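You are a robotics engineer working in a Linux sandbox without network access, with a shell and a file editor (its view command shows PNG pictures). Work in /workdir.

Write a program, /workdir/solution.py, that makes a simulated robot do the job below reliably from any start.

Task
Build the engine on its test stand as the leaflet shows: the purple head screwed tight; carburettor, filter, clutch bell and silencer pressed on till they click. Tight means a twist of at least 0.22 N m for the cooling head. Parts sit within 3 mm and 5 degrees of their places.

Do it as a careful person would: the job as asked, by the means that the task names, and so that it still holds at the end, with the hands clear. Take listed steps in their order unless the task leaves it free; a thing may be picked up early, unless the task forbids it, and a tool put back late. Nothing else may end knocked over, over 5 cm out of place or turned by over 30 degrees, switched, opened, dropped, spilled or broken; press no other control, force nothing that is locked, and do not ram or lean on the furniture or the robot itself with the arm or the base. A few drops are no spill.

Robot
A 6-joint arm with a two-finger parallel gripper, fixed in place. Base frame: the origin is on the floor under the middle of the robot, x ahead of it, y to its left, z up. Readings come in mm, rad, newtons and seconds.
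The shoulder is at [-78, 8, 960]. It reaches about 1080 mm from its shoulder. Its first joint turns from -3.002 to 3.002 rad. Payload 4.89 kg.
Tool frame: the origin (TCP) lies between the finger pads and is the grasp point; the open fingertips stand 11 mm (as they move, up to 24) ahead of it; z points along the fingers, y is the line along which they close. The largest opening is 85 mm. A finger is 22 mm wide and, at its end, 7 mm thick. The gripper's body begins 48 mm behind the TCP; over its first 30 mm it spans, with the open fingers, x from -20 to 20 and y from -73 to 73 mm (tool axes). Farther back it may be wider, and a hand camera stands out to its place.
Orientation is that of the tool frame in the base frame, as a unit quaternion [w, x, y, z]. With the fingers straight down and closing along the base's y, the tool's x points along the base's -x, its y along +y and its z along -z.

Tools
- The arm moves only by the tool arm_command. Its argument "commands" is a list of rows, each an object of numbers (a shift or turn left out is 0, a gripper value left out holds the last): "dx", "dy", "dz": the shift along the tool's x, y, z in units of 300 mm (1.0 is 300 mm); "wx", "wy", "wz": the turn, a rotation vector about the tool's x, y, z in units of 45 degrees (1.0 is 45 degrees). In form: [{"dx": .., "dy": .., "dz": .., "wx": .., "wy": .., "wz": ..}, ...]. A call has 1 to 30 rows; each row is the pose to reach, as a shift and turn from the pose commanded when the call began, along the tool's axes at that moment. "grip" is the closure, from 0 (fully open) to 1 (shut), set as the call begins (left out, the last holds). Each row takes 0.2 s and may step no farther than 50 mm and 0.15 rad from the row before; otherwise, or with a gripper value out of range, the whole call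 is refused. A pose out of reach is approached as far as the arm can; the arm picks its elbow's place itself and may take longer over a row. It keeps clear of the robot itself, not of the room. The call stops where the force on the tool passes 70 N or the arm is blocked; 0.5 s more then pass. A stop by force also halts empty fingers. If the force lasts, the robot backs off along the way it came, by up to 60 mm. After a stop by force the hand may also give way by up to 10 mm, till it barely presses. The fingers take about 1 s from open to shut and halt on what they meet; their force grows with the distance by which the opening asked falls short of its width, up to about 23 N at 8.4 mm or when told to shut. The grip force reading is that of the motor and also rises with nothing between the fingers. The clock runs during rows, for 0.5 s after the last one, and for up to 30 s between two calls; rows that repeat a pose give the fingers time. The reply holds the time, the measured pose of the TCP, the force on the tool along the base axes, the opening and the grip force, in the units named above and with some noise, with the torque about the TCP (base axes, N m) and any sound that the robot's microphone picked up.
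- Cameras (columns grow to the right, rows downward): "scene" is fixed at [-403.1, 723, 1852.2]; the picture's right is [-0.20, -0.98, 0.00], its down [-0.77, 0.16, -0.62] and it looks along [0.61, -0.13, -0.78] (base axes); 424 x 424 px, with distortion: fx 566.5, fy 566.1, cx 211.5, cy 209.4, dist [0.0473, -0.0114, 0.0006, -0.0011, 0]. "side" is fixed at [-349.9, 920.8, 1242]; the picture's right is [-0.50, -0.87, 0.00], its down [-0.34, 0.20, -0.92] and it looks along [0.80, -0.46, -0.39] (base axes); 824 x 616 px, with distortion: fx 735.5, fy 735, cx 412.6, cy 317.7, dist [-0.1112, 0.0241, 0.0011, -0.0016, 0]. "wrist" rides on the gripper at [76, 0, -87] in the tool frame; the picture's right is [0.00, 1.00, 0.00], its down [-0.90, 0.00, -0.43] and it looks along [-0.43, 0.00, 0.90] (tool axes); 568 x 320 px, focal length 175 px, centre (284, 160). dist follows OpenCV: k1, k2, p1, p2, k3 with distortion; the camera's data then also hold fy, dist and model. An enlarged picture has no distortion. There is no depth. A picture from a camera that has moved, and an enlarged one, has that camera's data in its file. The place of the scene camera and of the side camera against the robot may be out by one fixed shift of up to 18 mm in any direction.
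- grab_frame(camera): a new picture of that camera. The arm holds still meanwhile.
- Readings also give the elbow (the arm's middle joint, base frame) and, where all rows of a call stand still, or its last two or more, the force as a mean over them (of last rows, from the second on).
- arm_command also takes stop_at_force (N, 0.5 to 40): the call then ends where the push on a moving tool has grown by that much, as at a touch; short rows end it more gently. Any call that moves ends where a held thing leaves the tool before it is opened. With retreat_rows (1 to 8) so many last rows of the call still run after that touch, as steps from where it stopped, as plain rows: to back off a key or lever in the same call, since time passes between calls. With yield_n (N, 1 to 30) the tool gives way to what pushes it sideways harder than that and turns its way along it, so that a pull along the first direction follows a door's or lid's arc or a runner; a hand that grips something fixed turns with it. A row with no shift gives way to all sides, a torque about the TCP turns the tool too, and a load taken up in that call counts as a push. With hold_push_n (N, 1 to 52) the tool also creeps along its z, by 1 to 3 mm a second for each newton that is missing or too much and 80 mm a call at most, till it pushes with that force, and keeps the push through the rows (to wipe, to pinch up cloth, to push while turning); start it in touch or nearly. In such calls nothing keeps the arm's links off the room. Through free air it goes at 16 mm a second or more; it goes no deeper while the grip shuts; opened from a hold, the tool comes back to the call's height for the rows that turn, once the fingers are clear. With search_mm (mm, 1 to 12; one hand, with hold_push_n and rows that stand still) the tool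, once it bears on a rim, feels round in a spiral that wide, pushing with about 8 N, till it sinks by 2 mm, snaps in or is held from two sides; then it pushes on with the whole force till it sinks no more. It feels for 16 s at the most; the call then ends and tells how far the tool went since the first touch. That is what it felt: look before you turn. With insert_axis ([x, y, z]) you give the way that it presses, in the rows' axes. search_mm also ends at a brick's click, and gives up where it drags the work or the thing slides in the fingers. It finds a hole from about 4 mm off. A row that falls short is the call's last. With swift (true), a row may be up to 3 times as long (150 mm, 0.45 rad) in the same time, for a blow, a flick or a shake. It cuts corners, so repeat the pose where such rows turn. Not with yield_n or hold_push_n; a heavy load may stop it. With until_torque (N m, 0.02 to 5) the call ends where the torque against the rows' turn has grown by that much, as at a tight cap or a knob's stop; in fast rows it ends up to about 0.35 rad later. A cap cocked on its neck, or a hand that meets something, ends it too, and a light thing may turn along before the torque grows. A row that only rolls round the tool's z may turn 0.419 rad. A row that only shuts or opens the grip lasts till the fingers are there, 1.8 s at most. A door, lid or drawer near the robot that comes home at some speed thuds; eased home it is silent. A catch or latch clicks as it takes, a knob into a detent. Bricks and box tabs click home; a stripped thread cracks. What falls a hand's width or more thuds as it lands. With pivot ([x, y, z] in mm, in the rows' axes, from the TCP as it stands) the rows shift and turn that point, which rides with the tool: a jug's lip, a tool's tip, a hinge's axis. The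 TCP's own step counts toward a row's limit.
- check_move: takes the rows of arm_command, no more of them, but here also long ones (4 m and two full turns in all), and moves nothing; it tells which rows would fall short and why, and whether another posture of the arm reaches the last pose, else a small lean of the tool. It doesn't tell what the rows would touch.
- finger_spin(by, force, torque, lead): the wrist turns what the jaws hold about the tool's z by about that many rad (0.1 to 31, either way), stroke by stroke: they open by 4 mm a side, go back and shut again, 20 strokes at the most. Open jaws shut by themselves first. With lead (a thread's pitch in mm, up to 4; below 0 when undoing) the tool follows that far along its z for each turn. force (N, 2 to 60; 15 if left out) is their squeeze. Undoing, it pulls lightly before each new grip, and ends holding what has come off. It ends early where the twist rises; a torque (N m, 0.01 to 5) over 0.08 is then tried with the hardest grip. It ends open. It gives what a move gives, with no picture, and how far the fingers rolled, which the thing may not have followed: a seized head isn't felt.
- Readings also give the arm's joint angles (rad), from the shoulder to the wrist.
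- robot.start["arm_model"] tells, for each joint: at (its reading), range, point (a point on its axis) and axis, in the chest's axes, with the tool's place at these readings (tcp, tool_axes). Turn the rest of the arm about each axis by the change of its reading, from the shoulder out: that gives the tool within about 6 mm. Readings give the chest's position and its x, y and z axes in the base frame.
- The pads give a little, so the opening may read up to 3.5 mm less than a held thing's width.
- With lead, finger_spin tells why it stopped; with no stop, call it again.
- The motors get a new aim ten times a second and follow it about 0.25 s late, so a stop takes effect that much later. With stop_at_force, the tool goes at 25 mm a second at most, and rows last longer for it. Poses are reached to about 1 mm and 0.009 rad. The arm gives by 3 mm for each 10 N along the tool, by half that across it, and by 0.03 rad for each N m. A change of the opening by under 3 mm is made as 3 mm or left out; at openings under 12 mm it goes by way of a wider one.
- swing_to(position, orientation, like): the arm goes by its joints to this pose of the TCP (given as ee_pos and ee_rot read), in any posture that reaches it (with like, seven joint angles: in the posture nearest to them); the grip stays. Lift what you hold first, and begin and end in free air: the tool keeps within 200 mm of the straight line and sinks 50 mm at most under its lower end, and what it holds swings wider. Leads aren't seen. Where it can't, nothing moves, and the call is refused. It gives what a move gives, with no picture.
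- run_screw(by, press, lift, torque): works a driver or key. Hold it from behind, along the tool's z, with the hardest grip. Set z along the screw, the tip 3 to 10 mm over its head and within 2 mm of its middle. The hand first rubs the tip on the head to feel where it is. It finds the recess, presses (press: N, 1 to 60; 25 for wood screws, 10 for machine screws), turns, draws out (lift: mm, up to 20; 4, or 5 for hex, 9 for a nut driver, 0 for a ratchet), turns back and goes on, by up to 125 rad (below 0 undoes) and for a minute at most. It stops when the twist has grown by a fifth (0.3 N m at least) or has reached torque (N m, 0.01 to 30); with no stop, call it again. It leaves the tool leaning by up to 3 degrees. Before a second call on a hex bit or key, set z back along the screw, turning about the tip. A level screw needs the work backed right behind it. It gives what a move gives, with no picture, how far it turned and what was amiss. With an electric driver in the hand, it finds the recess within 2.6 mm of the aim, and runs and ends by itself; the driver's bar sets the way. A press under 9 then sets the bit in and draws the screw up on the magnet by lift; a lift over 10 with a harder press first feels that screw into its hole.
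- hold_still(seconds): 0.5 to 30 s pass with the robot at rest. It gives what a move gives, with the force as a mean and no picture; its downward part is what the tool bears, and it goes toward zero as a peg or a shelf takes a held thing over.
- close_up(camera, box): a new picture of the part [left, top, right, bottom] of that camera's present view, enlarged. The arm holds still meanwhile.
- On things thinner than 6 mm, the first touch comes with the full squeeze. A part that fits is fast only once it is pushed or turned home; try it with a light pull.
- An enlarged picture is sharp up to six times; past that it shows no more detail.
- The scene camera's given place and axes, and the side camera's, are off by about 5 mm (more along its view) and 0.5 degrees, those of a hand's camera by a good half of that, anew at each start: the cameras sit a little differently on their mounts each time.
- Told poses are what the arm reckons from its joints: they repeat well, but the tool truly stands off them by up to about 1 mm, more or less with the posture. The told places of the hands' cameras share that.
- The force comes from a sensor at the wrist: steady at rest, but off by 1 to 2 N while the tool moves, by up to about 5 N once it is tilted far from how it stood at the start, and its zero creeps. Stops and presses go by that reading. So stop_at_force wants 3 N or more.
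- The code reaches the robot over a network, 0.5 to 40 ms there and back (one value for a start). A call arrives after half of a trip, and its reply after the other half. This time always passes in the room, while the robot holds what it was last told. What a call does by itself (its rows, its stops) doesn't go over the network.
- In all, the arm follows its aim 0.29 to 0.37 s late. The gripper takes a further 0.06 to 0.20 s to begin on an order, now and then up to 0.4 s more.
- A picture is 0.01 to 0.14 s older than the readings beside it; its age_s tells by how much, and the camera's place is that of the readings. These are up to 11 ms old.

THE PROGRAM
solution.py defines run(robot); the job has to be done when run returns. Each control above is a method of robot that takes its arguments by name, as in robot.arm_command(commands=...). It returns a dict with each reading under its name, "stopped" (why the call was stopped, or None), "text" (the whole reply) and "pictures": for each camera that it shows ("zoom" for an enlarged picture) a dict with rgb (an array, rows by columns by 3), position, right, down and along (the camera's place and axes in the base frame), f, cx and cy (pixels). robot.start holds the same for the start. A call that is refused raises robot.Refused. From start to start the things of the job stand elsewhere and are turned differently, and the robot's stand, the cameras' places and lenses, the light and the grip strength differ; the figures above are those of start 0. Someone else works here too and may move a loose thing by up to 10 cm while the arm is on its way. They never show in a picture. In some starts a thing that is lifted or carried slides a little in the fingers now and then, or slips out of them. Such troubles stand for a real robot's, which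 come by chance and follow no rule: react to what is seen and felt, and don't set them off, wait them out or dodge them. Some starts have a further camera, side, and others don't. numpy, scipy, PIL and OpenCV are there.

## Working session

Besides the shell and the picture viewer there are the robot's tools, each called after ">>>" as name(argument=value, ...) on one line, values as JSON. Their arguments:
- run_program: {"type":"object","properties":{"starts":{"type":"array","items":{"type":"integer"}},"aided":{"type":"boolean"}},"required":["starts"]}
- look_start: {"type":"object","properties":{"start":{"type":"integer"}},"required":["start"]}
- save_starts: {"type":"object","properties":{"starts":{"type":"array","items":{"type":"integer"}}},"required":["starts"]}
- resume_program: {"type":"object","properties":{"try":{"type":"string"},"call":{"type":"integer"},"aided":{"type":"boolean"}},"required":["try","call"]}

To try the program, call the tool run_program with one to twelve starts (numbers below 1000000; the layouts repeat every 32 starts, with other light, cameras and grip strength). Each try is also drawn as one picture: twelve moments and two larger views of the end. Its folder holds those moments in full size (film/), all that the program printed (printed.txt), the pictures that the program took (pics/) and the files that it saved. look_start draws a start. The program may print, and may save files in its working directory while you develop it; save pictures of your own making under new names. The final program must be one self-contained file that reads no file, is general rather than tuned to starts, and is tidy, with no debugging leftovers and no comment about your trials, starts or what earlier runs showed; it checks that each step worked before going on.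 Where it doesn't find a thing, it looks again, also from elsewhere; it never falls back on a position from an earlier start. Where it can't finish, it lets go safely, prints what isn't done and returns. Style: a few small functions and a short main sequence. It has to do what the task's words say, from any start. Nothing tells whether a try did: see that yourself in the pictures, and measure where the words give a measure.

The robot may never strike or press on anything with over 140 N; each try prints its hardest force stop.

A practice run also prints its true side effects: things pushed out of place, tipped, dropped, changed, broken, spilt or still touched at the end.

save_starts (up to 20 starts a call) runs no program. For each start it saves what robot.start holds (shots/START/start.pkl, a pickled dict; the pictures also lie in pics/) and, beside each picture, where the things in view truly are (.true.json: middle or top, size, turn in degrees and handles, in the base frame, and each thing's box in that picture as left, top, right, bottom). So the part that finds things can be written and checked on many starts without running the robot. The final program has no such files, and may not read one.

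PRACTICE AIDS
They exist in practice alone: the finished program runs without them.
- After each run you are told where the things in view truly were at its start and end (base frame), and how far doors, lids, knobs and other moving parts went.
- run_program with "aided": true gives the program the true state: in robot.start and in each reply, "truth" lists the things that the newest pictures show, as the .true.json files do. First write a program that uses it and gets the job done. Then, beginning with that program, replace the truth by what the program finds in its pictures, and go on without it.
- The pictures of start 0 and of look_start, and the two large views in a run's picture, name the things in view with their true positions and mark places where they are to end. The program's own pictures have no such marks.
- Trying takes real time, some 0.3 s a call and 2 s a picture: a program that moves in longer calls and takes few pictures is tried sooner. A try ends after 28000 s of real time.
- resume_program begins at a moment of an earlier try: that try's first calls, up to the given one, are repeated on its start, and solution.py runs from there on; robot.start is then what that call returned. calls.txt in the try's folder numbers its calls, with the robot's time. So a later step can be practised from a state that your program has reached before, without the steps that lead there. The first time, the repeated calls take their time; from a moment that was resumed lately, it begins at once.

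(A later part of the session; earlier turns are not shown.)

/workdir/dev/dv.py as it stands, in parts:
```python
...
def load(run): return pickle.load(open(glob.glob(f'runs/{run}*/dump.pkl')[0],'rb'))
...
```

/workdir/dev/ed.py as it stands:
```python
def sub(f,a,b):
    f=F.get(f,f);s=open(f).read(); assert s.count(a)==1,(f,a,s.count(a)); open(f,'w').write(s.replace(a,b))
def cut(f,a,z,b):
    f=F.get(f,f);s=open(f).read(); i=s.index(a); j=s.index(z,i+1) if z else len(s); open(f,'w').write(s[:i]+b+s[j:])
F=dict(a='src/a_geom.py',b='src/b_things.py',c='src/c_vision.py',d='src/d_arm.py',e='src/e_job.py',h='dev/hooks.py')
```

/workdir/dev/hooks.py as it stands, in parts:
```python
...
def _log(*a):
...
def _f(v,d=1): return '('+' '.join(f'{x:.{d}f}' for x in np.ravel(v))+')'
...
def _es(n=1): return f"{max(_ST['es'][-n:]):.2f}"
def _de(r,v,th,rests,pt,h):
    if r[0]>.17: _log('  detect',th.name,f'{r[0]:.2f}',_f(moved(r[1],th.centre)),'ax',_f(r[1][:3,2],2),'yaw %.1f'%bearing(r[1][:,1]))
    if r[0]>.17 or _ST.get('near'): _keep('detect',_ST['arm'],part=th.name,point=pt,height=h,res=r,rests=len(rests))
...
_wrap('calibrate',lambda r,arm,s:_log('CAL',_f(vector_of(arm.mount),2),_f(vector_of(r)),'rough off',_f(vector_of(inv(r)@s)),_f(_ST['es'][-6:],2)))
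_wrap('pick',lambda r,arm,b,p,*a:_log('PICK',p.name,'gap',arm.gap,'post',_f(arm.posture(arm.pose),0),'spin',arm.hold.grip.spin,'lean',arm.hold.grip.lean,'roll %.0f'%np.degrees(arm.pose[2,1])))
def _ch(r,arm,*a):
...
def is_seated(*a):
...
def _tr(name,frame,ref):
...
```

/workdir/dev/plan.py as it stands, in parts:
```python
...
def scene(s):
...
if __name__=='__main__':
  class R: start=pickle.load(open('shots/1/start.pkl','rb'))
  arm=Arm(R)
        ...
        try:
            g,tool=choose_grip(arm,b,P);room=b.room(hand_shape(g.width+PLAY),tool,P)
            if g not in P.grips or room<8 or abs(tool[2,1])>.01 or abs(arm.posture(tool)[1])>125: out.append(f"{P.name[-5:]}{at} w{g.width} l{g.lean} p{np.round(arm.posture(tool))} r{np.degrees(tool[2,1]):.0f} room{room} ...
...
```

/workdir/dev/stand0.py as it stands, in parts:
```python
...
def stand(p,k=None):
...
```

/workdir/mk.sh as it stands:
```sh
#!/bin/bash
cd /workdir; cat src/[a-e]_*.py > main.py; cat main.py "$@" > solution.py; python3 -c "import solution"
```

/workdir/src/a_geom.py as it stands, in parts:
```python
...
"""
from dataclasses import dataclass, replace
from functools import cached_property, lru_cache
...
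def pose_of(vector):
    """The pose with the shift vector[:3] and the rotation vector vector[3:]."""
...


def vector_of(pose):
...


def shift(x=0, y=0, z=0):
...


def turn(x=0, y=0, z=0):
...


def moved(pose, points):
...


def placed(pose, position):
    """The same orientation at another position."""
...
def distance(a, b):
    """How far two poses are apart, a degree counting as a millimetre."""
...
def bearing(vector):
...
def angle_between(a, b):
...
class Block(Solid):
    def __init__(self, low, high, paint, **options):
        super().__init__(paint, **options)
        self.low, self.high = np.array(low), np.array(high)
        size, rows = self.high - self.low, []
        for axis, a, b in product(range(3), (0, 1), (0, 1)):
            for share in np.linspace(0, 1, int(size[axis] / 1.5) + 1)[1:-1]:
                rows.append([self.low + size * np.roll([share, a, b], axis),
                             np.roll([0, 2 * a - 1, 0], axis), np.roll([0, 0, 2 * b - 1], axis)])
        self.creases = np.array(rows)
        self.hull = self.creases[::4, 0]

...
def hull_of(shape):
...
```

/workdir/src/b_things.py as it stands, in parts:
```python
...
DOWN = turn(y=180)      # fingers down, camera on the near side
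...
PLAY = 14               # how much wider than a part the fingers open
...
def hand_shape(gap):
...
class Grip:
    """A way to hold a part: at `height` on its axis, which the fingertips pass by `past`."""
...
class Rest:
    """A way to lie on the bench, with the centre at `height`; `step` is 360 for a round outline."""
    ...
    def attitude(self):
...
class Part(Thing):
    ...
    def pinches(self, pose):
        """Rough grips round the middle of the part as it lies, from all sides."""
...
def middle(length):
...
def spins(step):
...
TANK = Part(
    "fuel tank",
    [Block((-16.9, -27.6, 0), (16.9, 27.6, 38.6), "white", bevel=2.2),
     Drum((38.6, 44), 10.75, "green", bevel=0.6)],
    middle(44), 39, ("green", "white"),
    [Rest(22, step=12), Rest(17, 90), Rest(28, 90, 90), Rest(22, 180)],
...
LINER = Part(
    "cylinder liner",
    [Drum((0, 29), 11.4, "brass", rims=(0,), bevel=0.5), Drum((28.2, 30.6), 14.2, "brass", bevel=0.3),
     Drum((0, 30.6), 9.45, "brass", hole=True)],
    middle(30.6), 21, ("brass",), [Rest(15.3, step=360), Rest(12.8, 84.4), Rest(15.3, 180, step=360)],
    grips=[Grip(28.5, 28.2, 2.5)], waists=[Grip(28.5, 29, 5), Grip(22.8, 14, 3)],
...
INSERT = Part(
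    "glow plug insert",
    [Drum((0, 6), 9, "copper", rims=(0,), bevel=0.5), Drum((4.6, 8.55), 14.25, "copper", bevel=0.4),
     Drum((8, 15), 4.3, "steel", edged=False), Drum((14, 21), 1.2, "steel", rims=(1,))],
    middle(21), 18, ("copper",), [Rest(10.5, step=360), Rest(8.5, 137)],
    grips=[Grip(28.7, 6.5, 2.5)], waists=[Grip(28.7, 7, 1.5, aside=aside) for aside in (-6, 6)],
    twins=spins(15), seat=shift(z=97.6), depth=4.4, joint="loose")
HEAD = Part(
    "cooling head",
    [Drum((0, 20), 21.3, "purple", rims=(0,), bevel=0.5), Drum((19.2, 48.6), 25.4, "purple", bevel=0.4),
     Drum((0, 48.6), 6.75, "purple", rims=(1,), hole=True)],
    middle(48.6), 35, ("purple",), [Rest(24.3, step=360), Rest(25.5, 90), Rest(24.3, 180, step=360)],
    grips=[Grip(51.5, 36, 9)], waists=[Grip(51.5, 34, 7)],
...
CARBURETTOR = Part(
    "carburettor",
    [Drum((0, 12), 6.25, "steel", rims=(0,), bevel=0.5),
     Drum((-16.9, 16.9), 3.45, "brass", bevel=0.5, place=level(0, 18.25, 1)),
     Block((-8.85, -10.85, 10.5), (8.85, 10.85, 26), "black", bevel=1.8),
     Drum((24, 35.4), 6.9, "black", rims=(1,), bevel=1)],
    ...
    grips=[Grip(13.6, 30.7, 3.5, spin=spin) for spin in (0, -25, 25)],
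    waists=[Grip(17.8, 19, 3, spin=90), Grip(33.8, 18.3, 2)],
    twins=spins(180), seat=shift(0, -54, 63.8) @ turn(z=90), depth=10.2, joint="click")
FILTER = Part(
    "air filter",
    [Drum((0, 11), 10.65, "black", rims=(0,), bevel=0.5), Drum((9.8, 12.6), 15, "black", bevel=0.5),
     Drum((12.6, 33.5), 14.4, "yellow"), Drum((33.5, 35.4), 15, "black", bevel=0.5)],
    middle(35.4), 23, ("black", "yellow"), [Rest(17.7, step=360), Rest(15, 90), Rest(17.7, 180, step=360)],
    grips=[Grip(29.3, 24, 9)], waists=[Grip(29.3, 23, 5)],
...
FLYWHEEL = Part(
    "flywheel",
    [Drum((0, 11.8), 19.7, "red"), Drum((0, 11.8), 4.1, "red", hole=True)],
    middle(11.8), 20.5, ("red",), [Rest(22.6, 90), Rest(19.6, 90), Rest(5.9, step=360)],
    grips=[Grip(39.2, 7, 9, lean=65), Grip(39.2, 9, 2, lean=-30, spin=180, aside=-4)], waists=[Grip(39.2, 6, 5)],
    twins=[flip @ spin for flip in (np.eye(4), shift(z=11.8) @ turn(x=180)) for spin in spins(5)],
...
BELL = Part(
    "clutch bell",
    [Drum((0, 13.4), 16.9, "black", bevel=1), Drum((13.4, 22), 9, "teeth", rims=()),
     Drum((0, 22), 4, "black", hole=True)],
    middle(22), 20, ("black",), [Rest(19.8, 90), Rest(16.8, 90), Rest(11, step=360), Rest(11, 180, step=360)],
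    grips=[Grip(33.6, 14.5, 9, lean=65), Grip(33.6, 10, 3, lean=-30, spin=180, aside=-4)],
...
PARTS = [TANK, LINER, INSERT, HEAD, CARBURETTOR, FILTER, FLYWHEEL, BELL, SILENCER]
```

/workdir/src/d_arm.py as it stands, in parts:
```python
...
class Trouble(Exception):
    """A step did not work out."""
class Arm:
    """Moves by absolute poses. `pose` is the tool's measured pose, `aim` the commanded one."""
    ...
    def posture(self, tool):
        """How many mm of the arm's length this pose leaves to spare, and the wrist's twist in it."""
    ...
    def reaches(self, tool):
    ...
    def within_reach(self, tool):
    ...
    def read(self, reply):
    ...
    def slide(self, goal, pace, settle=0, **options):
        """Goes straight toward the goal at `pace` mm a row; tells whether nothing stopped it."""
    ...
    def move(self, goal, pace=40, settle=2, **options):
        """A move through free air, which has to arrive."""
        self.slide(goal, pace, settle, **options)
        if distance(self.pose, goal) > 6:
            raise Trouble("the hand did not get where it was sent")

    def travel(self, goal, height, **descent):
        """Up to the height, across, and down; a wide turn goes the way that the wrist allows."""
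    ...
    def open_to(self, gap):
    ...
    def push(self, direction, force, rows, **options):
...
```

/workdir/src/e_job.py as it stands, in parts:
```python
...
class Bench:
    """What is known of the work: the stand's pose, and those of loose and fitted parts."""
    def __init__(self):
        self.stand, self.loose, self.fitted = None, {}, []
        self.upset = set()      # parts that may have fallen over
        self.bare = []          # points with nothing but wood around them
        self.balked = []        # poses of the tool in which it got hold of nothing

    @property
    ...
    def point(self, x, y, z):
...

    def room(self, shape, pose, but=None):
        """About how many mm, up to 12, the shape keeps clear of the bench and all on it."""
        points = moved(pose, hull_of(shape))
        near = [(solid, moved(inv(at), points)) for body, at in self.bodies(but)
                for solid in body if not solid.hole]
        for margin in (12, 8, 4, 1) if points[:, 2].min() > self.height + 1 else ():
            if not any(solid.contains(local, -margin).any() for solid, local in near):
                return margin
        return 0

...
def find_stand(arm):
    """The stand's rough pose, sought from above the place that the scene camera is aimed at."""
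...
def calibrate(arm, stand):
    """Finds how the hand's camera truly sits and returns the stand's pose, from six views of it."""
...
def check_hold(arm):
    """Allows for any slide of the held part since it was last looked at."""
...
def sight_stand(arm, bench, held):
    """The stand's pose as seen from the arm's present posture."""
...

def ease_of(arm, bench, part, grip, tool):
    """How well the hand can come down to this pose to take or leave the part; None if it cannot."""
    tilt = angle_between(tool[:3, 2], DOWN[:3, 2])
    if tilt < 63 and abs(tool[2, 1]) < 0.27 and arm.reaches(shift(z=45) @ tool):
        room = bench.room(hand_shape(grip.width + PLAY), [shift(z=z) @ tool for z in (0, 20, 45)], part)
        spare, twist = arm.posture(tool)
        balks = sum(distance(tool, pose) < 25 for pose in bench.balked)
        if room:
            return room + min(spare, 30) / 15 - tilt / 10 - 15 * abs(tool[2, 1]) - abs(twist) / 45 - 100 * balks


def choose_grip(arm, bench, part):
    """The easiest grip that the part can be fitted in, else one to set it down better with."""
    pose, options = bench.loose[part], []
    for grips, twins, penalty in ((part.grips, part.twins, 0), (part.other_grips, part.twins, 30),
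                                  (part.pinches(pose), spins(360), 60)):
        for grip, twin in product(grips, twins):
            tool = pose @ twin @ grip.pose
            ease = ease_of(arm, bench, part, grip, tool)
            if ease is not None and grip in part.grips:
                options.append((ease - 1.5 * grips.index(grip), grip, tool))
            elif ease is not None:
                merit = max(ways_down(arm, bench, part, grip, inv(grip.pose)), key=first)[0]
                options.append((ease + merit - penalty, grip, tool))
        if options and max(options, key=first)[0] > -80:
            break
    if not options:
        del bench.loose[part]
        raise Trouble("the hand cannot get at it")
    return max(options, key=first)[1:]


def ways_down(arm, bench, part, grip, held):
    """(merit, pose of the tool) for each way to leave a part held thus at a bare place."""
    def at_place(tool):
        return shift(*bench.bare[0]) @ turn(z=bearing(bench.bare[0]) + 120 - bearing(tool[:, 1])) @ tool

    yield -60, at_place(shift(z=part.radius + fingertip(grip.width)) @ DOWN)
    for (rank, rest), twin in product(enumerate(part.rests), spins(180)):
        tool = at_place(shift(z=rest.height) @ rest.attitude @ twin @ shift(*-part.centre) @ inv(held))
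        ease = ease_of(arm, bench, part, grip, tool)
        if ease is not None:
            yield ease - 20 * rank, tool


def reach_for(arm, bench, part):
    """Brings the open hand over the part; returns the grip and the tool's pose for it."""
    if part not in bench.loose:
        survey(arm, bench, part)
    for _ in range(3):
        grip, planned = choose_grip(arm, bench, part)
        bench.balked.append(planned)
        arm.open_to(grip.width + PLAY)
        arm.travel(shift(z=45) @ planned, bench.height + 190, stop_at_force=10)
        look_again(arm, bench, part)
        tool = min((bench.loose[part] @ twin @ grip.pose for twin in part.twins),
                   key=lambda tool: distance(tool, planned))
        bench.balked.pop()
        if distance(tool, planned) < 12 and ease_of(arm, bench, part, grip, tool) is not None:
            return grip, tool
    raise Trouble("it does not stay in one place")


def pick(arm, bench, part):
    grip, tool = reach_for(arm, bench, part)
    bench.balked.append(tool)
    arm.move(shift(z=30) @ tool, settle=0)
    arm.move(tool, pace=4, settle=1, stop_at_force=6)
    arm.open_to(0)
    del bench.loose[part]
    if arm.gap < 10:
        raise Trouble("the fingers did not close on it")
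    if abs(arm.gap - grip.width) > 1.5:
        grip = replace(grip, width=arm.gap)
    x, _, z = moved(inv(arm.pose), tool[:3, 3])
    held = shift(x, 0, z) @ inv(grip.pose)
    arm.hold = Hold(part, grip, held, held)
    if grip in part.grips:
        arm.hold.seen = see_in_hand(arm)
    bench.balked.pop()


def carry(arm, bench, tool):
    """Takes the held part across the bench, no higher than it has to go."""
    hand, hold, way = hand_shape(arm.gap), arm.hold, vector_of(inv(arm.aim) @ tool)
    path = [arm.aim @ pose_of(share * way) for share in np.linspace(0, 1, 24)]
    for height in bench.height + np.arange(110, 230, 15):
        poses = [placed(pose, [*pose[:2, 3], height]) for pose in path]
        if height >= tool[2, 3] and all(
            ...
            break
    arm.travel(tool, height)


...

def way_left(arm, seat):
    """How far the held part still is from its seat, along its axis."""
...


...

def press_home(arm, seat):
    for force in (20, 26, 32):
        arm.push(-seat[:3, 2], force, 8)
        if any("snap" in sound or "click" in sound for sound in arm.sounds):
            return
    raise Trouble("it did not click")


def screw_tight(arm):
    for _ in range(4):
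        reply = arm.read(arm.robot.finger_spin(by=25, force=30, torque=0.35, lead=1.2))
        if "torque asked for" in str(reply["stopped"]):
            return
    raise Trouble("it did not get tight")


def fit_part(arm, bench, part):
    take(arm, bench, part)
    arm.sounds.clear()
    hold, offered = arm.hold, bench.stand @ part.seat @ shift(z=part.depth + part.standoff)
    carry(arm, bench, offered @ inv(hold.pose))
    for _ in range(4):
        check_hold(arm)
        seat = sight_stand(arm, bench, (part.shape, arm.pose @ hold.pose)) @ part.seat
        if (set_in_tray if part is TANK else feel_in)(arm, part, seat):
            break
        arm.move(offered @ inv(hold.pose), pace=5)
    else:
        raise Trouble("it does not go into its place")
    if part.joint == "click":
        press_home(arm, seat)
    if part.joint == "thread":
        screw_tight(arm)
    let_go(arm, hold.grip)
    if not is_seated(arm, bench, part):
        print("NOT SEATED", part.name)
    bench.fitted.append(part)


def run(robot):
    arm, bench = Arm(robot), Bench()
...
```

```bash
cd /workdir && export OMP_NUM_THREADS=1 && python3 - <<'EOF'
exec(open('dev/ed.py').read())
sub('e','''        self.balked = []        # poses of the tool in which it got hold of nothing
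''','''        self.tried = []         # poses in which the tool has gone for the present part
''')
sub('e','''    def room(self, shape, pose, but=None):
        """About how many mm, up to 12, the shape keeps clear of the bench and all on it."""
        points = moved(pose, hull_of(shape))
''','''    def room(self, shape, poses, but=None):
        """About how many mm, up to 12, the shape keeps clear of the bench and all on it."""
        points = np.vstack([moved(pose, hull_of(shape)) for pose in poses])
''')
cut('e','def ease_of','def ways_down','''def ease_of(arm, bench, part, grip, tool):
    """How well the hand can come down to this pose to take or leave the part; None if it cannot."""
    tilt = angle_between(tool[:3, 2], DOWN[:3, 2])
    if tilt < 63 and abs(tool[2, 1]) < 0.27 and arm.reaches(shift(z=45) @ tool):
        room = bench.room(hand_shape(grip.width + PLAY), [shift(z=z) @ tool for z in (0, 20, 45)], part)
        spare, twist = arm.posture(tool)
        if room:
            return room + min(spare, 30) / 15 - tilt / 10 - 15 * abs(tool[2, 1]) - abs(twist) / 45


def choose_grip(arm, bench, part):
    """The easiest grip that the part can be fitted in, else one to set it down better with."""
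    pose = bench.loose[part]
    for grips, twins in ((part.grips, part.twins), (part.other_grips, part.twins), (part.pinches(pose), spins(360))):
        options = []
        for grip, twin in product(grips, twins):
            tool = pose @ twin @ grip.pose
            ease = ease_of(arm, bench, part, grip, tool)
            if ease is None or (tries := sum(distance(tool, old) < 25 for old in bench.tried)) > 1:
                continue
            merit = (-1.5 * grips.index(grip) if grip in part.grips
                     else max(ways_down(arm, bench, part, grip, inv(grip.pose)), key=first)[0])
            options.append((ease + merit - 8 * tries, grip, tool))
        if options:
            return max(options, key=first)[1:]
    del bench.loose[part]
    raise Trouble("the hand cannot get at it")


''')
sub('e','bench.balked.append(planned)','bench.tried.append(planned)')
sub('e','''        bench.balked.pop()
        if distance''','''        if distance''')
sub('e','''    bench.balked.append(tool)
    arm.move(shift(z=30) @ tool, settle=0)
''','')
sub('e','''    bench.balked.pop()
''','')
cut('e','def carry','def way_left','''def carry(arm, bench, tool, **descent):
    """Takes the held part across the bench, no higher than it has to go."""
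    hand, hold, way = hand_shape(arm.gap), arm.hold, vector_of(inv(arm.aim) @ tool)
    path = [arm.aim @ pose_of(share * way) for share in np.linspace(0, 1, 24)]
    for height in bench.height + np.arange(110, 230, 15):
        poses = np.array([placed(pose, [*pose[:2, 3], height]) for pose in path])
        if height >= tool[2, 3] and min(bench.room(hand, poses), bench.room(hold.part.shape, poses @ hold.pose)) >= 8:
            break
    arm.travel(tool, height, **descent)
    bench.tried.clear()


def let_go(arm):
    arm.ease()
    grip, arm.hold = arm.hold.grip, None
    arm.open_to(grip.width + PLAY)
    arm.move(arm.aim @ shift(z=-45), pace=20)


def set_down(arm, bench):
    """Stands the held part on a bare place of the bench."""
    hold = arm.hold
    tool = max(ways_down(arm, bench, hold.part, hold.grip, hold.pose), key=first)[1]
    bench.bare.append(bench.bare.pop(0))
    carry(arm, bench, shift(z=20) @ tool, stop_at_force=10)
    arm.slide(shift(z=-hold.part.radius) @ tool, 1.5, stop_at_force=4)
    bench.loose[hold.part] = arm.pose @ hold.pose
    bench.upset.add(hold.part)
    let_go(arm)


def take(arm, bench, part):
    """Gets the part into a fresh grip that it can be fitted in, setting it down as often as need be."""
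    for _ in range(5):
        if arm.hold:
            set_down(arm, bench)
        pick(arm, bench, part)
        if arm.hold.grip in part.grips:
            return
    raise Trouble("it cannot be brought into a fit grip")


# ---------------------------------------------------------------- fitting

''')
cut('e','def press_home',None,'''def press_home(arm, seat):
    """Presses the held part on; tells whether it clicked."""
    for force in (20, 26, 32):
        arm.push(-seat[:3, 2], force, 8)
        if any("snap" in sound or "click" in sound for sound in arm.sounds):
            return True
    return False


def screw_tight(arm):
    """Screws the held part down; tells whether it got tight."""
    for _ in range(4):
        reply = arm.read(arm.robot.finger_spin(by=25, force=30, torque=0.35, lead=1.2))
        if "torque asked for" in str(reply["stopped"]):
            return True
    return False


def put_on(arm, bench, part):
    """Brings the held part from where it is offered to its seat; tells whether that worked."""
    check_hold(arm)
    seat = sight_stand(arm, bench, (part.shape, arm.pose @ arm.hold.pose)) @ part.seat
    arm.sounds.clear()
    if not (set_in_tray if part is TANK else feel_in)(arm, part, seat):
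        return False
    if part.joint == "click":
        return press_home(arm, seat)
    return part.joint == "loose" or screw_tight(arm)


def fit_once(arm, bench, part):
    take(arm, bench, part)
    offered = bench.stand @ part.seat @ shift(z=part.depth + part.standoff)
    carry(arm, bench, offered @ inv(arm.hold.pose))
    for _ in range(3):
        if put_on(arm, bench, part):
            break
        arm.move(offered @ inv(arm.hold.pose), pace=5)
    else:
        raise Trouble("it does not go home")
    let_go(arm)
    if not is_seated(arm, bench, part):
        raise Trouble("it is not seen at its place")


def fit(arm, bench, part):
    """Fits a part, seeking it afresh whenever it has been moved, has slipped or did not go on."""
    for _ in range(10):
        try:
            fit_once(arm, bench, part)
            return bench.fitted.append(part)
        except Trouble as trouble:
            print(f"The {part.name}: {trouble}.")
            bench.upset.add(part)
    raise Trouble(f"the {part.name} could not be fitted")


def withdraw(arm, bench):
    """Sets down whatever the hand still holds and lifts the hand clear."""
    with suppress(Trouble):
        if arm.hold:
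            set_down(arm, bench)
        arm.move(arm.within_reach(shift(z=120) @ arm.aim))


def run(robot):
    arm, bench = Arm(robot), Bench()
    try:
        bench.stand = calibrate(arm, find_stand(arm))
        for part in PARTS:
            fit(arm, bench, part)
    except (Trouble, robot.Refused) as trouble:
        print(f"Stopped: {trouble}. Not done:", ", ".join(p.name for p in PARTS if p not in bench.fitted))
    withdraw(arm, bench)
''')
sub('a','from dataclasses','from contextlib import suppress\nfrom dataclasses')
sub('h','def _de(r,v,th,rests,pt,h):','def _de(r,v,th,rests,pt,h,*a):')
sub('h',"_log('  detect',th.name,","_log('  detect%d'%len(rests),th.name,")
sub('h',"'yaw %.1f'%bearing(r[1][:,1]))","'yaw %.1f'%bearing(r[1][:,1]),_tr(th.name,np.eye(4),moved(r[1],th.centre)))")
sub('h',"'spin',arm.hold.grip.spin,","'fit' if arm.hold.grip in p.grips else 'pinch' if arm.hold.grip.askew else 'other' if arm.hold.grip in p.other_grips else 'odd','spin',arm.hold.grip.spin,")
EOF
./mk.sh dev/hooks.py; cat dev/t.py; cat > dev/feas.py <<'EOF'
# can every rest of every part be brought to a fit grip?
from plan import *
class R: start=pickle.load(open('shots/1/start.pkl','rb'))
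arm=Arm(R);rng=np.random.default_rng(int(sys.argv[1]))
def settle(P,pose):
    return pose
for P in PARTS:
  for ri,rest in enumerate(P.rests):
    res=[];t=time.time()
    for trial in range(int(sys.argv[2])):
        s=int(rng.integers(32));b,T=scene(s);b.bare=[b.point(-190,-100,0)]
        b.loose={k:v for k,v in b.loose.items() if PARTS.index(k)>PARTS.index(P) and norm((v[:3,3]-b.bare[0])[:2])>70}
        b.fitted=PARTS[:PARTS.index(P)]
        while True:
            x,y=rng.uniform(-150,130),rng.uniform(-200,160)
            if sys.argv[3]=='free': x,y=-190,-100
            z=8 if -42<x<42 and -90<y<70 else 0
            pose=b.stand@shift(x,y,z+rest.height)@turn(z=rng.uniform(0,360))@rest.attitude@shift(*-P.centre)
            if b.room(P.shape,[shift(z=2.5)@pose]): break
        b.loose[P]=pose;o=''
        try:
            for i in range(5):
                g,tool=choose_grip(arm,b,P)
                if g in P.grips: o+='F%d'%P.grips.index(g);break
                o+='p' if g.askew else 'o'
                m,down=max(ways_down(arm,b,P,g,inv(g.pose)),key=first)
                pose=down@inv(g.pose);pose=shift(z=740-moved(pose,hull_of(P.shape))[:,2].min())@pose;b.loose[P]=pose
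        except Trouble: o+='X'
        if 'F' not in o: o+='(%d %d r%d)'%(x,y,norm(b.point(x,y,0)[:2]-[60,0]))
        res.append(o)
    print(P.name[-8:],rest.tilt,*res,'%.0fs'%(time.time()-t),flush=True)
EOF
(timeout 550 python3 dev/feas.py 0 5 free > /tmp/f1.txt 2>&1 &) ; timeout 550 python3 dev/feas.py 1 10 near; cat /tmp/f1.txt
```

```text
import sys;sys.path.insert(0,'.')
from main import *
import pickle,time
np.set_printoptions(suppress=True,linewidth=200)
_,C,_=pickle.load(open('dev/cal3.pkl','rb'))
for s in (0,1,4,5,18,25):
    S=pickle.load(open(f'runs/009_start{s}/shots.pkl','rb'));b=Bench();b.stand=C[s][1]
    v=View(S['full']);t=time.time();pts=list(islice(islands(v,b.stand[:3,3]+[-100,-100,10],170),5));print(s,round(detect(v,STAND,min(pts,key=lambda p:norm(p-b.stand[:3,3])),740)[0],2),round(time.time()-t,1))
    v=View(S['full'],C[s][0]);row=[]
    pts=[p for p in islands(v,moved(b.stand,np.array([0,-50,15])),75) if b.within(p) and in_sight(p[None],v.pose[:3,3],b.bodies())]
    t=time.time()
    for P in PARTS:
        k=P.name.split()[-1][:4];c=np.array(S['truth'][k]['centre'])
        d=[norm(p-c) for p in pts];w=View(S[k],C[s][0])
        r=sorted([(detect(w,Q,pts[np.argmin(d)] if min(d)<40 else c,b.height)[0],Q.name.split()[-1][:4]) for Q in PARTS])[::-1]
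        row.append(f"{k}:{min(d):.0f} {'' if r[0][1]==k else 'WRONG'}{r[0][0]:.2f} {r[1][1]} {r[1][0]:.2f}")
    print(len(pts),round(time.time()-t),*row,sep=' | ')
uel tank 0 oF0 oF0 F0 oF0 pF0 F1 F0 F1 F0 oF0 5s
uel tank 90 ooF0 ooF0 oF0 poF0 oF0 ooF0 ooF0 oF0 poF0 oF0 11s
uel tank 90 ooF0 oF0 poF0 oF0 poF0 oF0 ooF0 oF0 poF0 oF0 10s
uel tank 180 oooF0 ooF0 ooF0 ooF0 ooF0 ooF0 oooF0 pooF0 ooF0 ooF0 19s
er liner 0 F0 oF0 F0 F0 F0 oF0 F0 F0 F0 F0 4s
er liner 84.4 ooF0 oF0 oF0 oF0 ooF0 oF0 ooF0 ooF0 ooF0 ooF0 30s
er liner 180 ooF0 ooF0 ooF0 ooF0 ooF0 ooF0 ooF0 ooF0 ooF0 ooF0 76s
g insert 0 F0 F0 oF0 X(-16 -61 r776) F0 F0 F0 F0 F0 F0 7s
g insert 137 ooooo(-33 54 r820) ooooo(-6 -106 r837) ooooo(-105 -100 r699) ooooo(-17 88 r833) ooooo(93 -128 r941) ooooo(-39 -150 r811) ooooo(-113 57 r735) ooooo(-31 130 r762) ooooo(62 -87 r906) ooooo(5 133 r840) 108s
ing head 0 oF0 F0 F0 F0 oF0 oF0 F0 F0 F0 F0 8s
ing head 90 ooF0 ooF0 oF0 ooF0 ooF0 oF0 oF0 poF0 poF0 ooF0 32s
ing head 180 ooF0 oooF0 ooF0 ooF0 ooF0 ooF0 ooF0 ooF0 ooF0 ooF0 70s
burettor 0 F0 F0 oF0 F0 F1 F2 oF0 F1 F0 F0 2s
burettor 90 ooooo(-104 95 r771) poooo(-81 -93 r794) ooooo(-69 59 r712) X(-14 -71 r828) X(29 -44 r909) ooooo(83 136 r950) poooo(114 89 r1015) ooooo(-86 77 r752) ooooo(-109 110 r805) ooooo(117 -169 r862) 20s
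burettor 180 ooooo(-140 -187 r719) ooooo(93 -79 r891) ooooo(-60 65 r805) ooooo(-128 113 r728) ooooo(42 110 r917) ooooo(-98 97 r765) ooooo(-54 -160 r720) ooooo(-119 -4 r734) ooooo(-129 23 r762) ooooo(-110 14 r666) 32s
r filter 0 oF0 oF0 F0 X(74 31 r964) F0 F0 oF0 oF0 oF0 oF0 15s
r filter 90 ooF0 oF0 oF0 ooF0 ooF0 ooF0 ooF0 ooF0 oF0 ooF0 21s
r filter 180 ooF0 ooF0 ooF0 ooF0 ooF0 ooF0 ooF0 ooF0 ooF0 ooF0 55s
flywheel 90 oF0 F0 F0 F0 F0 F1 F0 oF0 F0 oF0 10s
flywheel 90 F0 F0 F0 F0 F0 F0 F0 F0 F0 F0 1s
flywheel 0 F1 F1 F1 X(23 -40 r838) F1 F1 F1 F1 F1 F1 8s
uel tank 0 F1 F0 F0 F0 F0 0s
uel tank 90 oF0 oF0 oF0 oF0 oF0 3s
uel tank 90 oF0 oF0 oF0 oF0 oF0 4s
uel tank 180 ooF0 ooF0 ooF0 ooF0 ooF0 11s
er liner 0 F0 F0 F0 F0 F0 1s
er liner 84.4 oF0 oF0 oF0 oF0 oF0 10s
er liner 180 ooF0 ooF0 ooF0 ooF0 ooF0 60s
g insert 0 F0 F0 F0 F0 F0 1s
g insert 137 ooooo(-190 -100 r606) ooooo(-190 -100 r656) ooooo(-190 -100 r588) ooooo(-190 -100 r653) ooooo(-190 -100 r665) 54s
ing head 0 F0 F0 F0 F0 F0 1s
ing head 90 oF0 oF0 oF0 oF0 oF0 10s
ing head 180 ooF0 ooF0 ooF0 ooF0 ooF0 49s
burettor 0 F0 F0 F0 F0 F0 0s
burettor 90 ooooo(-190 -100 r567) ooooo(-190 -100 r553) ooooo(-190 -100 r653) ooooo(-190 -100 r603) ooooo(-190 -100 r653) 12s
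burettor 180 ooooo(-190 -100 r653) ooooo(-190 -100 r616) ooooo(-190 -100 r558) ooooo(-190 -100 r607) ooooo(-190 -100 r653) 19s
r filter 0 F0 F0 F0 F0 F0 1s
r filter 90 oF0 oF0 oF0 oF0 oF0 8s
r filter 180 ooF0 ooF0 ooF0 ooF0 ooF0 59s
flywheel 90 F0 F0 F0 F0 F0 1s
flywheel 90 F0 F0 F0 F0 F0 1s
flywheel 0 F1 F1 F1 F1 F1 2s
tch bell 90 F1 F0 F0 F0 F0 1s
tch bell 90 F0 F0 F0 F0 F0 0s
tch bell 0 F1 F1 F1 F1 F1 2s
tch bell 180 oF0 oF0 oF0 oF0 oF0 164s
silencer 90 F0 F0 oF0 F0 F0 3s
silencer 90 F0 F0 F0 F0 F0 0s
```

```bash
cd /workdir && export OMP_NUM_THREADS=1 && cat > dev/u.py <<'EOF'
from plan import *
class R: start=pickle.load(open('shots/1/start.pkl','rb'))
arm=Arm(R);b,T=scene(1);b.bare=[b.point(-190,-100,0)];b.loose={}
for P in PARTS: 
    print(P.name,{(w.width,w.aside):[g.lean for g in P.other_grips if g.width==w.width and g.aside==w.aside and g.lean>=0].__len__() for w in P.waists})
for P in (CARBURETTOR,INSERT):
  for g in P.other_grips:
    if g.lean%10==0 and g.lean>=0: print(g.width,g.lean,g.aside,[round(m) for m,_ in ways_down(arm,b,P,g,inv(g.pose))],end='; ')
  print()
EOF
python3 dev/u.py
```

```text
fuel tank {(34, 0): 37, (56, 0): 37}
cylinder liner {(28.5, 0): 37, (22.8, 0): 24}
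glow plug insert {(28.7, -6): 37, (28.7, 6): 37}
cooling head {(51.5, 0): 37}
carburettor {(17.8, 0): 37, (33.8, 0): 37}
air filter {(29.3, 0): 37}
flywheel {(39.2, 0): 37}
clutch bell {(33.6, 0): 37}
silencer {(27.3, 0): 37}
17.8 0 0 [-60, 13, 13]; 17.8 10 0 [-60, 12, 12]; 17.8 20 0 [-60, 11, 11]; 17.8 30 0 [-60, 10, 10]; 17.8 40 0 [-60, 9, 9]; 17.8 50 0 [-60, 9, 9]; 17.8 60 0 [-60]; 17.8 70 0 [-60]; 17.8 80 0 [-60]; 17.8 90 0 [-60]; 17.8 100 0 [-60]; 17.8 110 0 [-60]; 17.8 120 0 [-60]; 17.8 130 0 [-60]; 17.8 140 0 [-60, -31, -31]; 17.8 150 0 [-60, -30, -30]; 17.8 160 0 [-60, -29, -29]; 17.8 170 0 [-60, -28, -28]; 17.8 180 0 [-60, -27, -27]; 33.8 0 0 [-60, 13, 13]; 33.8 10 0 [-60, 12, 12]; 33.8 20 0 [-60, 11, 11]; 33.8 30 0 [-60, 10, 10]; 33.8 40 0 [-60, 9, 9]; 33.8 50 0 [-60, 9, 9, -11]; 33.8 60 0 [-60, -10]; 33.8 70 0 [-60, -9]; 33.8 80 0 [-60, -8]; 33.8 90 0 [-60, -7]; 33.8 100 0 [-60, -8]; 33.8 110 0 [-60, -9]; 33.8 120 0 [-60, -10]; 33.8 130 0 [-60, -11]; 33.8 140 0 [-60, -31, -31]; 33.8 150 0 [-60, -30, -30]; 33.8 160 0 [-60, -29, -29]; 33.8 170 0 [-60, -28, -28]; 33.8 180 0 [-60, -27, -27]; 
28.7 0 -6 [-60, 13, 13]; 28.7 10 -6 [-60, 12, 12]; 28.7 20 -6 [-60, 11, 11]; 28.7 30 -6 [-60]; 28.7 40 -6 [-60]; 28.7 50 -6 [-60]; 28.7 60 -6 [-60]; 28.7 70 -6 [-60]; 28.7 80 -6 [-60]; 28.7 90 -6 [-60, -12]; 28.7 100 -6 [-60, -11]; 28.7 110 -6 [-60, -10]; 28.7 120 -6 [-60, -9]; 28.7 130 -6 [-60, -8]; 28.7 140 -6 [-60, -7]; 28.7 150 -6 [-60, -8]; 28.7 160 -6 [-60, -9]; 28.7 170 -6 [-60, -10]; 28.7 180 -6 [-60, -11]; 28.7 0 6 [-60, 13, 13]; 28.7 10 6 [-60, 12, 12]; 28.7 20 6 [-60, 11, 11]; 28.7 30 6 [-60, 10, 10]; 28.7 40 6 [-60, 9, 9]; 28.7 50 6 [-60, 9, 9]; 28.7 60 6 [-60]; 28.7 70 6 [-60]; 28.7 80 6 [-60]; 28.7 90 6 [-60]; 28.7 100 6 [-60]; 28.7 110 6 [-60, -10]; 28.7 120 6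 [-60, -9]; 28.7 130 6 [-60, -8]; 28.7 140 6 [-60, -7]; 28.7 150 6 [-60, -8]; 28.7 160 6 [-60, -9]; 28.7 170 6 [-60, -10]; 28.7 180 6 [-60, -11]; 
```

```bash
cd /workdir && export OMP_NUM_THREADS=1 && python3 - <<'EOF'
exec(open('dev/ed.py').read())
sub('a','self.hull = self.creases[::4, 0]','self.hull = np.array([*product(*zip(low, high)), *self.creases[::5, 0]])')
sub('b','''[Rest(10.5, step=360), Rest(8.5, 137)],
''','''
    [Rest(10.5, step=360), Rest(14.7, 50), Rest(8.5, 137)],     # from the second it rights itself
''')
sub('b','middle(21), 18, ("copper",), \n','middle(21), 18, ("copper",),\n')
sub('b','for aside in (-6, 6)]','for aside in (-6, 0, 6)]')
sub('b','Grip(33.8, 18.3, 2)]','Grip(33.8, 18.3, 3.5, aside=-4), Grip(33.8, 18.3, 3.5, aside=4)]')
cut('e','def choose_grip','def ways_down','''def choose_grip(arm, bench, part):
    """The easiest grip that the part can be fitted in, else one to set it down better with."""
    @lru_cache(maxsize=None)
    def merit(grip):
        if grip in part.grips:
            return -1.5 * part.grips.index(grip)
        return max(ways_down(arm, bench, part, grip, inv(grip.pose)), key=first)[0]

    pose = bench.loose[part]
    for grips, twins in ((part.grips, part.twins), (part.other_grips, part.twins), (part.pinches(pose), spins(360))):
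        options = []
        for grip, twin in product(grips, twins):
            tool = pose @ twin @ grip.pose
            ease = ease_of(arm, bench, part, grip, tool)
            if ease is not None and (tries := sum(distance(tool, old) < 25 for old in bench.tried)) < 2:
                options.append((ease + merit(grip) - 8 * tries, grip, tool))
        if options:
            return max(options, key=first)[1:]
    del bench.loose[part]
    raise Trouble("the hand cannot get at it")


''')
EOF
./mk.sh dev/hooks.py; sed -i 's/b.room(hand_shape(g.width+PLAY),tool,P)/b.room(hand_shape(g.width+PLAY),[tool],P)/' dev/plan.py; (timeout 550 python3 dev/feas.py 0 3 free > /tmp/f1.txt 2>&1 &) ; timeout 550 python3 dev/plan.py | grep -v leaflet | cut -c1-330; sleep 20; cat /tmp/f1.txt
```

```text
1 |  tank[83. 21.] w56 l10 p[   9. -159.] r0 room8 0s | encer[-20. 233.] w27.3 l90 p[  22. -112.] r10 room12 0s
4 | liner[ 66. -73.] w28.5 l-10 p[26.  4.] r0 room12 1s | ilter[  6. 122.] w29.3 l-5 p[28.  7.] r0 room12 2s | encer[-20. 233.] w27.3 l90 p[  16. -105.] r5 room12 0s
6 | liner[ 83. 148.] w28.5 l-15 p[23.  6.] r0 room12 1s | ettor[ 84. 259.] w33.8 l-25 p[ 14. -20.] r0 room12 0s
8 | liner[ 61. 102.] w28.5 l-10 p[34. -7.] r0 room12 2s
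9 | liner[78. 78.] w28.5 l-10 p[24. -5.] r0 room12 1s
10 | liner[ 85. -64.] w28.5 l-5 p[17.  4.] r0 room12 1s | nsert[ 105. -199.] w28.7 l-10 p[26. -3.] r0 room12 3s |  head[ 59. 199.] w51.5 l-15 p[28.  3.] r0 room12 1s
11 |  tank[  50. -295.] w56 l-5 p[24. 46.] r0 room12 1s |  head[78. 65.] w51.5 l-10 p[35. -1.] r0 room12 1s | ilter[  86. -153.] w29.3 l-5 p[15. -2.] r0 room12 1s
12 |  head[111. 179.] w51.5 l-10 p[27.  3.] r0 room12 1s
13 | liner[ 76. 146.] w28.5 l-5 p[19.  3.] r0 room12 1s | nsert[128.  79.] w28.7 l-10 p[18. -8.] r0 room12 2s
14 | liner[ 73. -17.] w28.5 l-5 p[29.  4.] r0 room12 1s
16 | encer[-20. 233.] w27.3 l90 p[  22. -112.] r10 room12 0s
17 |  tank[  78. -131.] w34 l-5 p[21. -6.] r0 room12 0s | nsert[85. 98.] w28.7 l-5 p[17.  0.] r0 room12 2s
25 |  head[ 67. 147.] w51.5 l-5 p[18. -3.] r0 room12 1s
26 |  head[ 61. 151.] w51.5 l-10 p[22.  6.] r0 room12 1s
29 | liner[120. 120.] w28.5 l-30 p[16.  8.] r0 room12 0s | nsert[  53. -146.] w28.7 l-10 p[37.  9.] r0 room12 3s | encer[-20. 233.] w27.3 l90 p[  16. -105.] r5 room12 0s
uel tank 0 F1 F0 F0 0s
uel tank 90 oF0 oF0 oF0 2s
uel tank 90 oF0 oF0 oF0 1s
uel tank 180 ooF0 ooF0 ooF0 5s
er liner 0 F0 F0 F0 1s
er liner 84.4 oF0 oF0 oF0 5s
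er liner 180 ooF0 ooF0 ooF0 16s
g insert 0 F0 F0 F0 0s
g insert 50 oF0 F0 oF0 3s
g insert 137 oF0 oF0 oF0 5s
ing head 0 F0 F0 F0 0s
ing head 90 oF0 oF0 oF0 3s
ing head 180 ooF0 ooF0 ooF0 11s
burettor 0 F0 F0 F0 0s
burettor 90 oF0 oF0 oF0 2s
burettor 180 ooF0 ooF0 ooF0 7s
r filter 0 F0 F0 F0 0s
r filter 90 oF0 oF0 oF0 3s
```

```bash
cd /workdir && export OMP_NUM_THREADS=1 && cat > dev/drops.py <<'EOF'

# ======== dev only: let parts fall on purpose, to practise picking them up again
_RATE=[0.75,0.15]
_carry=carry
def carry(arm,bench,tool,**k):
    rng=_ST.setdefault('rng',np.random.default_rng(int(abs(arm.robot.start['pictures']['scene']['position'][0])*1000)+_SEED))
    n=_ST.setdefault('drops',{}); p=arm.hold.part
    if rng.random()<(_RATE+[0]*9)[n.get(p,0)] and p.name[-4:] in _WHICH:
        n[p]=n.get(p,0)+1; leg=[rng.choice([0,0,1,1,2])]; mv=arm.move
        def move(goal,*a,**kk):
            if leg[0]>0 and distance(goal,tool)>1: leg[0]-=1; return mv(goal,*a,**kk)
            mv(arm.within_reach(arm.aim@pose_of(rng.uniform(.3,1)*vector_of(inv(arm.aim)@goal))),settle=0)
            _log('DROP',p.name,_f(moved(inv(bench.stand)@arm.pose@arm.hold.pose,p.centre),0))
            arm.open_to(arm.gap+4); arm.open_to(0); mv(goal,*a,**kk); leg[0]=99; del arm.move
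        arm.move=move
        try: return _carry(arm,bench,tool,**k)
        finally: arm.__dict__.pop('move',0)
    return _carry(arm,bench,tool,**k)
_fit=fit
def fit(arm,bench,part):
    need={INSERT:LINER,HEAD:INSERT,FILTER:CARBURETTOR,BELL:FLYWHEEL}.get(part)
    if need and need not in bench.fitted: return
    try: _fit(arm,bench,part)
    except Trouble as t: print('GAVE UP',t)
_SEED=0; _WHICH=[p.name[-4:] for p in PARTS]
EOF
cat /tmp/f1.txt | tail -11; ./mk.sh dev/hooks.py
```

```text
burettor 90 oF0 oF0 oF0 2s
burettor 180 ooF0 ooF0 ooF0 7s
r filter 0 F0 F0 F0 0s
r filter 90 oF0 oF0 oF0 3s
r filter 180 ooF0 ooF0 ooF0 10s
flywheel 90 F0 F0 F0 0s
flywheel 90 F0 F0 F0 0s
flywheel 0 F1 F1 F1 1s
tch bell 90 F0 F0 F0 0s
tch bell 90 F0 F0 F0 0s
tch bell 0 F1 F1 F1 1s
```

>>> run_program(starts=[3,4,10,11], aided=true)

```text
start 3: the program ran to its end; ended at 547 s after 231 calls; force stops 0; side effects: none; picture: runs/013_start3/film.png
truly, at the start (base frame, mm): cylinder liner middle [501.0, 706.0, 755.0], turned -164.0 degrees; glow plug insert middle [646.0, 578.0, 751.0], turned -108.0 degrees; flywheel middle [609.0, 388.0, 763.0], turned 135.0 degrees; fuel tank middle [540.0, 273.0, 762.0], turned -133.0 degrees; cooling head middle [265.0, 700.0, 764.0], turned -151.0 degrees; carburettor middle [425.0, 546.0, 758.0], turned -83.0 degrees; air filter middle [732.0, 394.0, 758.0], turned -47.0 degrees; silencer middle [349.0, 733.0, 757.0], turned -45.0 degrees; clutch bell middle [680.0, 452.0, 760.0], turned 135.0 degrees
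truly, at the end (base frame, mm): cylinder liner middle [526.0, 583.0, 827.0], turned -165.0 degrees; glow plug insert middle [526.0, 583.0, 848.0], turned -93.0 degrees; flywheel middle [581.0, 529.0, 790.0], turned 45.0 degrees; fuel tank middle [503.0, 511.0, 770.0], turned -45.0 degrees; cooling head middle [527.0, 583.0, 857.0], turned 168.0 degrees; carburettor middle [565.0, 545.0, 822.0], turned -45.0 degrees; air filter middle [565.0, 545.0, 848.0], turned 74.0 degrees; silencer middle [471.0, 639.0, 816.0], turned 46.0 degrees; clutch bell middle [594.0, 516.0, 790.0], turned -136.0 degrees; engine leaflet middle [653.0, 822.0, 873.0], turned -46.0 degrees; wide model wheel middle [262.0, 912.0, 776.0], turned -45.0 degrees; wide model wheel middle [336.0, 986.0, 776.0], turned -20.0 degrees

start 4: the program ran to its end; ended at 712 s after 318 calls; force stops 0; side effects: none; picture: runs/013_start4/film.png
truly, at the start (base frame, mm): cylinder liner middle [1001.0, 66.0, 755.0], turned -148.0 degrees; glow plug insert middle [716.0, 137.0, 751.0], turned -16.0 degrees; flywheel middle [855.0, -56.0, 763.0], turned 90.0 degrees; fuel tank middle [797.0, 13.0, 762.0], turned 66.0 degrees; cooling head middle [783.0, 271.0, 764.0], turned -33.0 degrees; carburettor middle [826.0, 355.0, 758.0], turned -136.0 degrees; air filter middle [941.0, 261.0, 758.0], turned 66.0 degrees; silencer middle [915.0, 372.0, 757.0], turned -90.0 degrees; clutch bell middle [950.0, -61.0, 760.0], turned 90.0 degrees
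truly, at the end (base frame, mm): cylinder liner middle [935.0, 140.0, 827.0], turned -110.0 degrees; glow plug insert middle [935.0, 140.0, 848.0], turned -16.0 degrees; flywheel middle [935.0, 63.0, 790.0], turned -180.0 degrees; fuel tank middle [868.0, 106.0, 770.0], turned 90.0 degrees; cooling head middle [935.0, 140.0, 857.0], turned -67.0 degrees; carburettor middle [935.0, 86.0, 822.0], turned -90.0 degrees; air filter middle [935.0, 86.0, 848.0], turned 150.0 degrees; silencer middle [935.0, 219.0, 816.0], turned 0.0 degrees; clutch bell middle [935.0, 45.0, 790.0], turned 179.0 degrees; engine leaflet middle [1164.0, 102.0, 873.0], turned -97.0 degrees; wide model wheel middle [980.0, 560.0, 776.0], turned -90.0 degrees
[210] The air filter: it slipped out of the fingers.

start 10: the program ran to its end; ended at 902 s after 364 calls; force stops 5, the hardest at 70 N; side effects: en head is still touched; picture: runs/013_start10/film.png
truly, at the start (base frame, mm): cylinder liner middle [668.0, 703.0, 755.0], turned 136.0 degrees; glow plug insert middle [777.0, 622.0, 751.0], turned 46.0 degrees; flywheel middle [644.0, 494.0, 763.0], turned 135.0 degrees; fuel tank middle [625.0, 411.0, 762.0], turned -111.0 degrees; cooling head middle [464.0, 871.0, 764.0], turned 115.0 degrees; carburettor middle [504.0, 419.0, 758.0], turned -99.0 degrees; air filter middle [417.0, 660.0, 758.0], turned -87.0 degrees; silencer middle [384.0, 839.0, 757.0], turned -45.0 degrees; clutch bell middle [715.0, 558.0, 760.0], turned 135.0 degrees
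truly, at the end (base frame, mm): cylinder liner middle [562.0, 689.0, 827.0], turned 165.0 degrees; flywheel middle [644.0, 494.0, 763.0], turned 135.0 degrees; fuel tank middle [539.0, 617.0, 770.0], turned -45.0 degrees; cooling head middle [562.0, 689.0, 861.0], turned -135.0 degrees; carburettor middle [504.0, 419.0, 758.0], turned -99.0 degrees; air filter middle [417.0, 660.0, 758.0], turned -87.0 degrees; silencer middle [384.0, 839.0, 757.0], turned -45.0 degrees; clutch bell middle [715.0, 558.0, 760.0], turned 135.0 degrees; engine leaflet middle [728.0, 916.0, 873.0], turned -55.0 degrees; wide model wheel middle [297.0, 1018.0, 776.0], turned -45.0 degrees
[191] The cooling head: it does not go home.
[232] The cooling head: it does not go home.
[274] The cooling head: it does not go home.
[298] The cooling head: the hand did not get where it was sent.
[299] The cooling head: it slipped out of the fingers.
[320] The cooling head: the hand did not get where it was sent.
[321] The cooling head: it slipped out of the fingers.
[341] The cooling head: the hand did not get where it was sent.
[342] The cooling head: it slipped out of the fingers.
[363] The cooling head: the hand did not get where it was sent.
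[363] Stopped: the cooling head could not be fitted. Not done: cooling head, carburettor, air filter, flywheel, clutch bell, silencer

start 11: the program ran to its end; ended at 1289 s after 485 calls; force stops 0; side effects: none; picture: runs/013_start11/film.png
truly, at the start (base frame, mm): cylinder liner middle [480.0, 645.0, 755.0], turned 61.0 degrees; glow plug insert middle [285.0, 631.0, 751.0], turned -43.0 degrees; flywheel middle [680.0, 459.0, 763.0], turned 135.0 degrees; fuel tank middle [843.0, 480.0, 762.0], turned 158.0 degrees; cooling head middle [608.0, 755.0, 764.0], turned -63.0 degrees; carburettor middle [568.0, 352.0, 758.0], turned -116.0 degrees; air filter middle [768.0, 606.0, 758.0], turned 17.0 degrees; silencer middle [419.0, 804.0, 757.0], turned -45.0 degrees; clutch bell middle [750.0, 523.0, 760.0], turned 135.0 degrees
truly, at the end (base frame, mm): cylinder liner middle [598.0, 654.0, 827.0], turned 60.0 degrees; glow plug insert middle [597.0, 654.0, 848.0], turned -33.0 degrees; flywheel middle [680.0, 459.0, 763.0], turned 135.0 degrees; fuel tank middle [574.0, 583.0, 770.0], turned -45.0 degrees; cooling head middle [379.0, 605.0, 764.0], turned 10.0 degrees; carburettor middle [568.0, 352.0, 758.0], turned -116.0 degrees; air filter middle [768.0, 606.0, 758.0], turned 17.0 degrees; silencer middle [419.0, 804.0, 757.0], turned -45.0 degrees; clutch bell middle [750.0, 523.0, 760.0], turned 135.0 degrees; wide model wheel middle [332.0, 983.0, 776.0], turned -45.0 degrees; engine leaflet middle [714.0, 878.0, 873.0], turned -43.0 degrees
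[110] The glow plug insert: it slipped out of the fingers.
[199] The cooling head: it slipped out of the fingers.
[245] The cooling head: it does not go home.
[287] The cooling head: it does not go home.
[330] The cooling head: it does not go home.
[333] The cooling head: it slipped out of the fingers.
[381] The cooling head: it does not go home.
[396] The cooling head: it slipped out of the fingers.
[428] The cooling head: the hand did not get where it was sent.
[441] The cooling head: the hand did not get where it was sent.
[478] The cooling head: it does not go home.
[478] Stopped: the cooling head could not be fitted. Not done: cooling head, carburettor, air filter, flywheel, clutch bell, silencer
```

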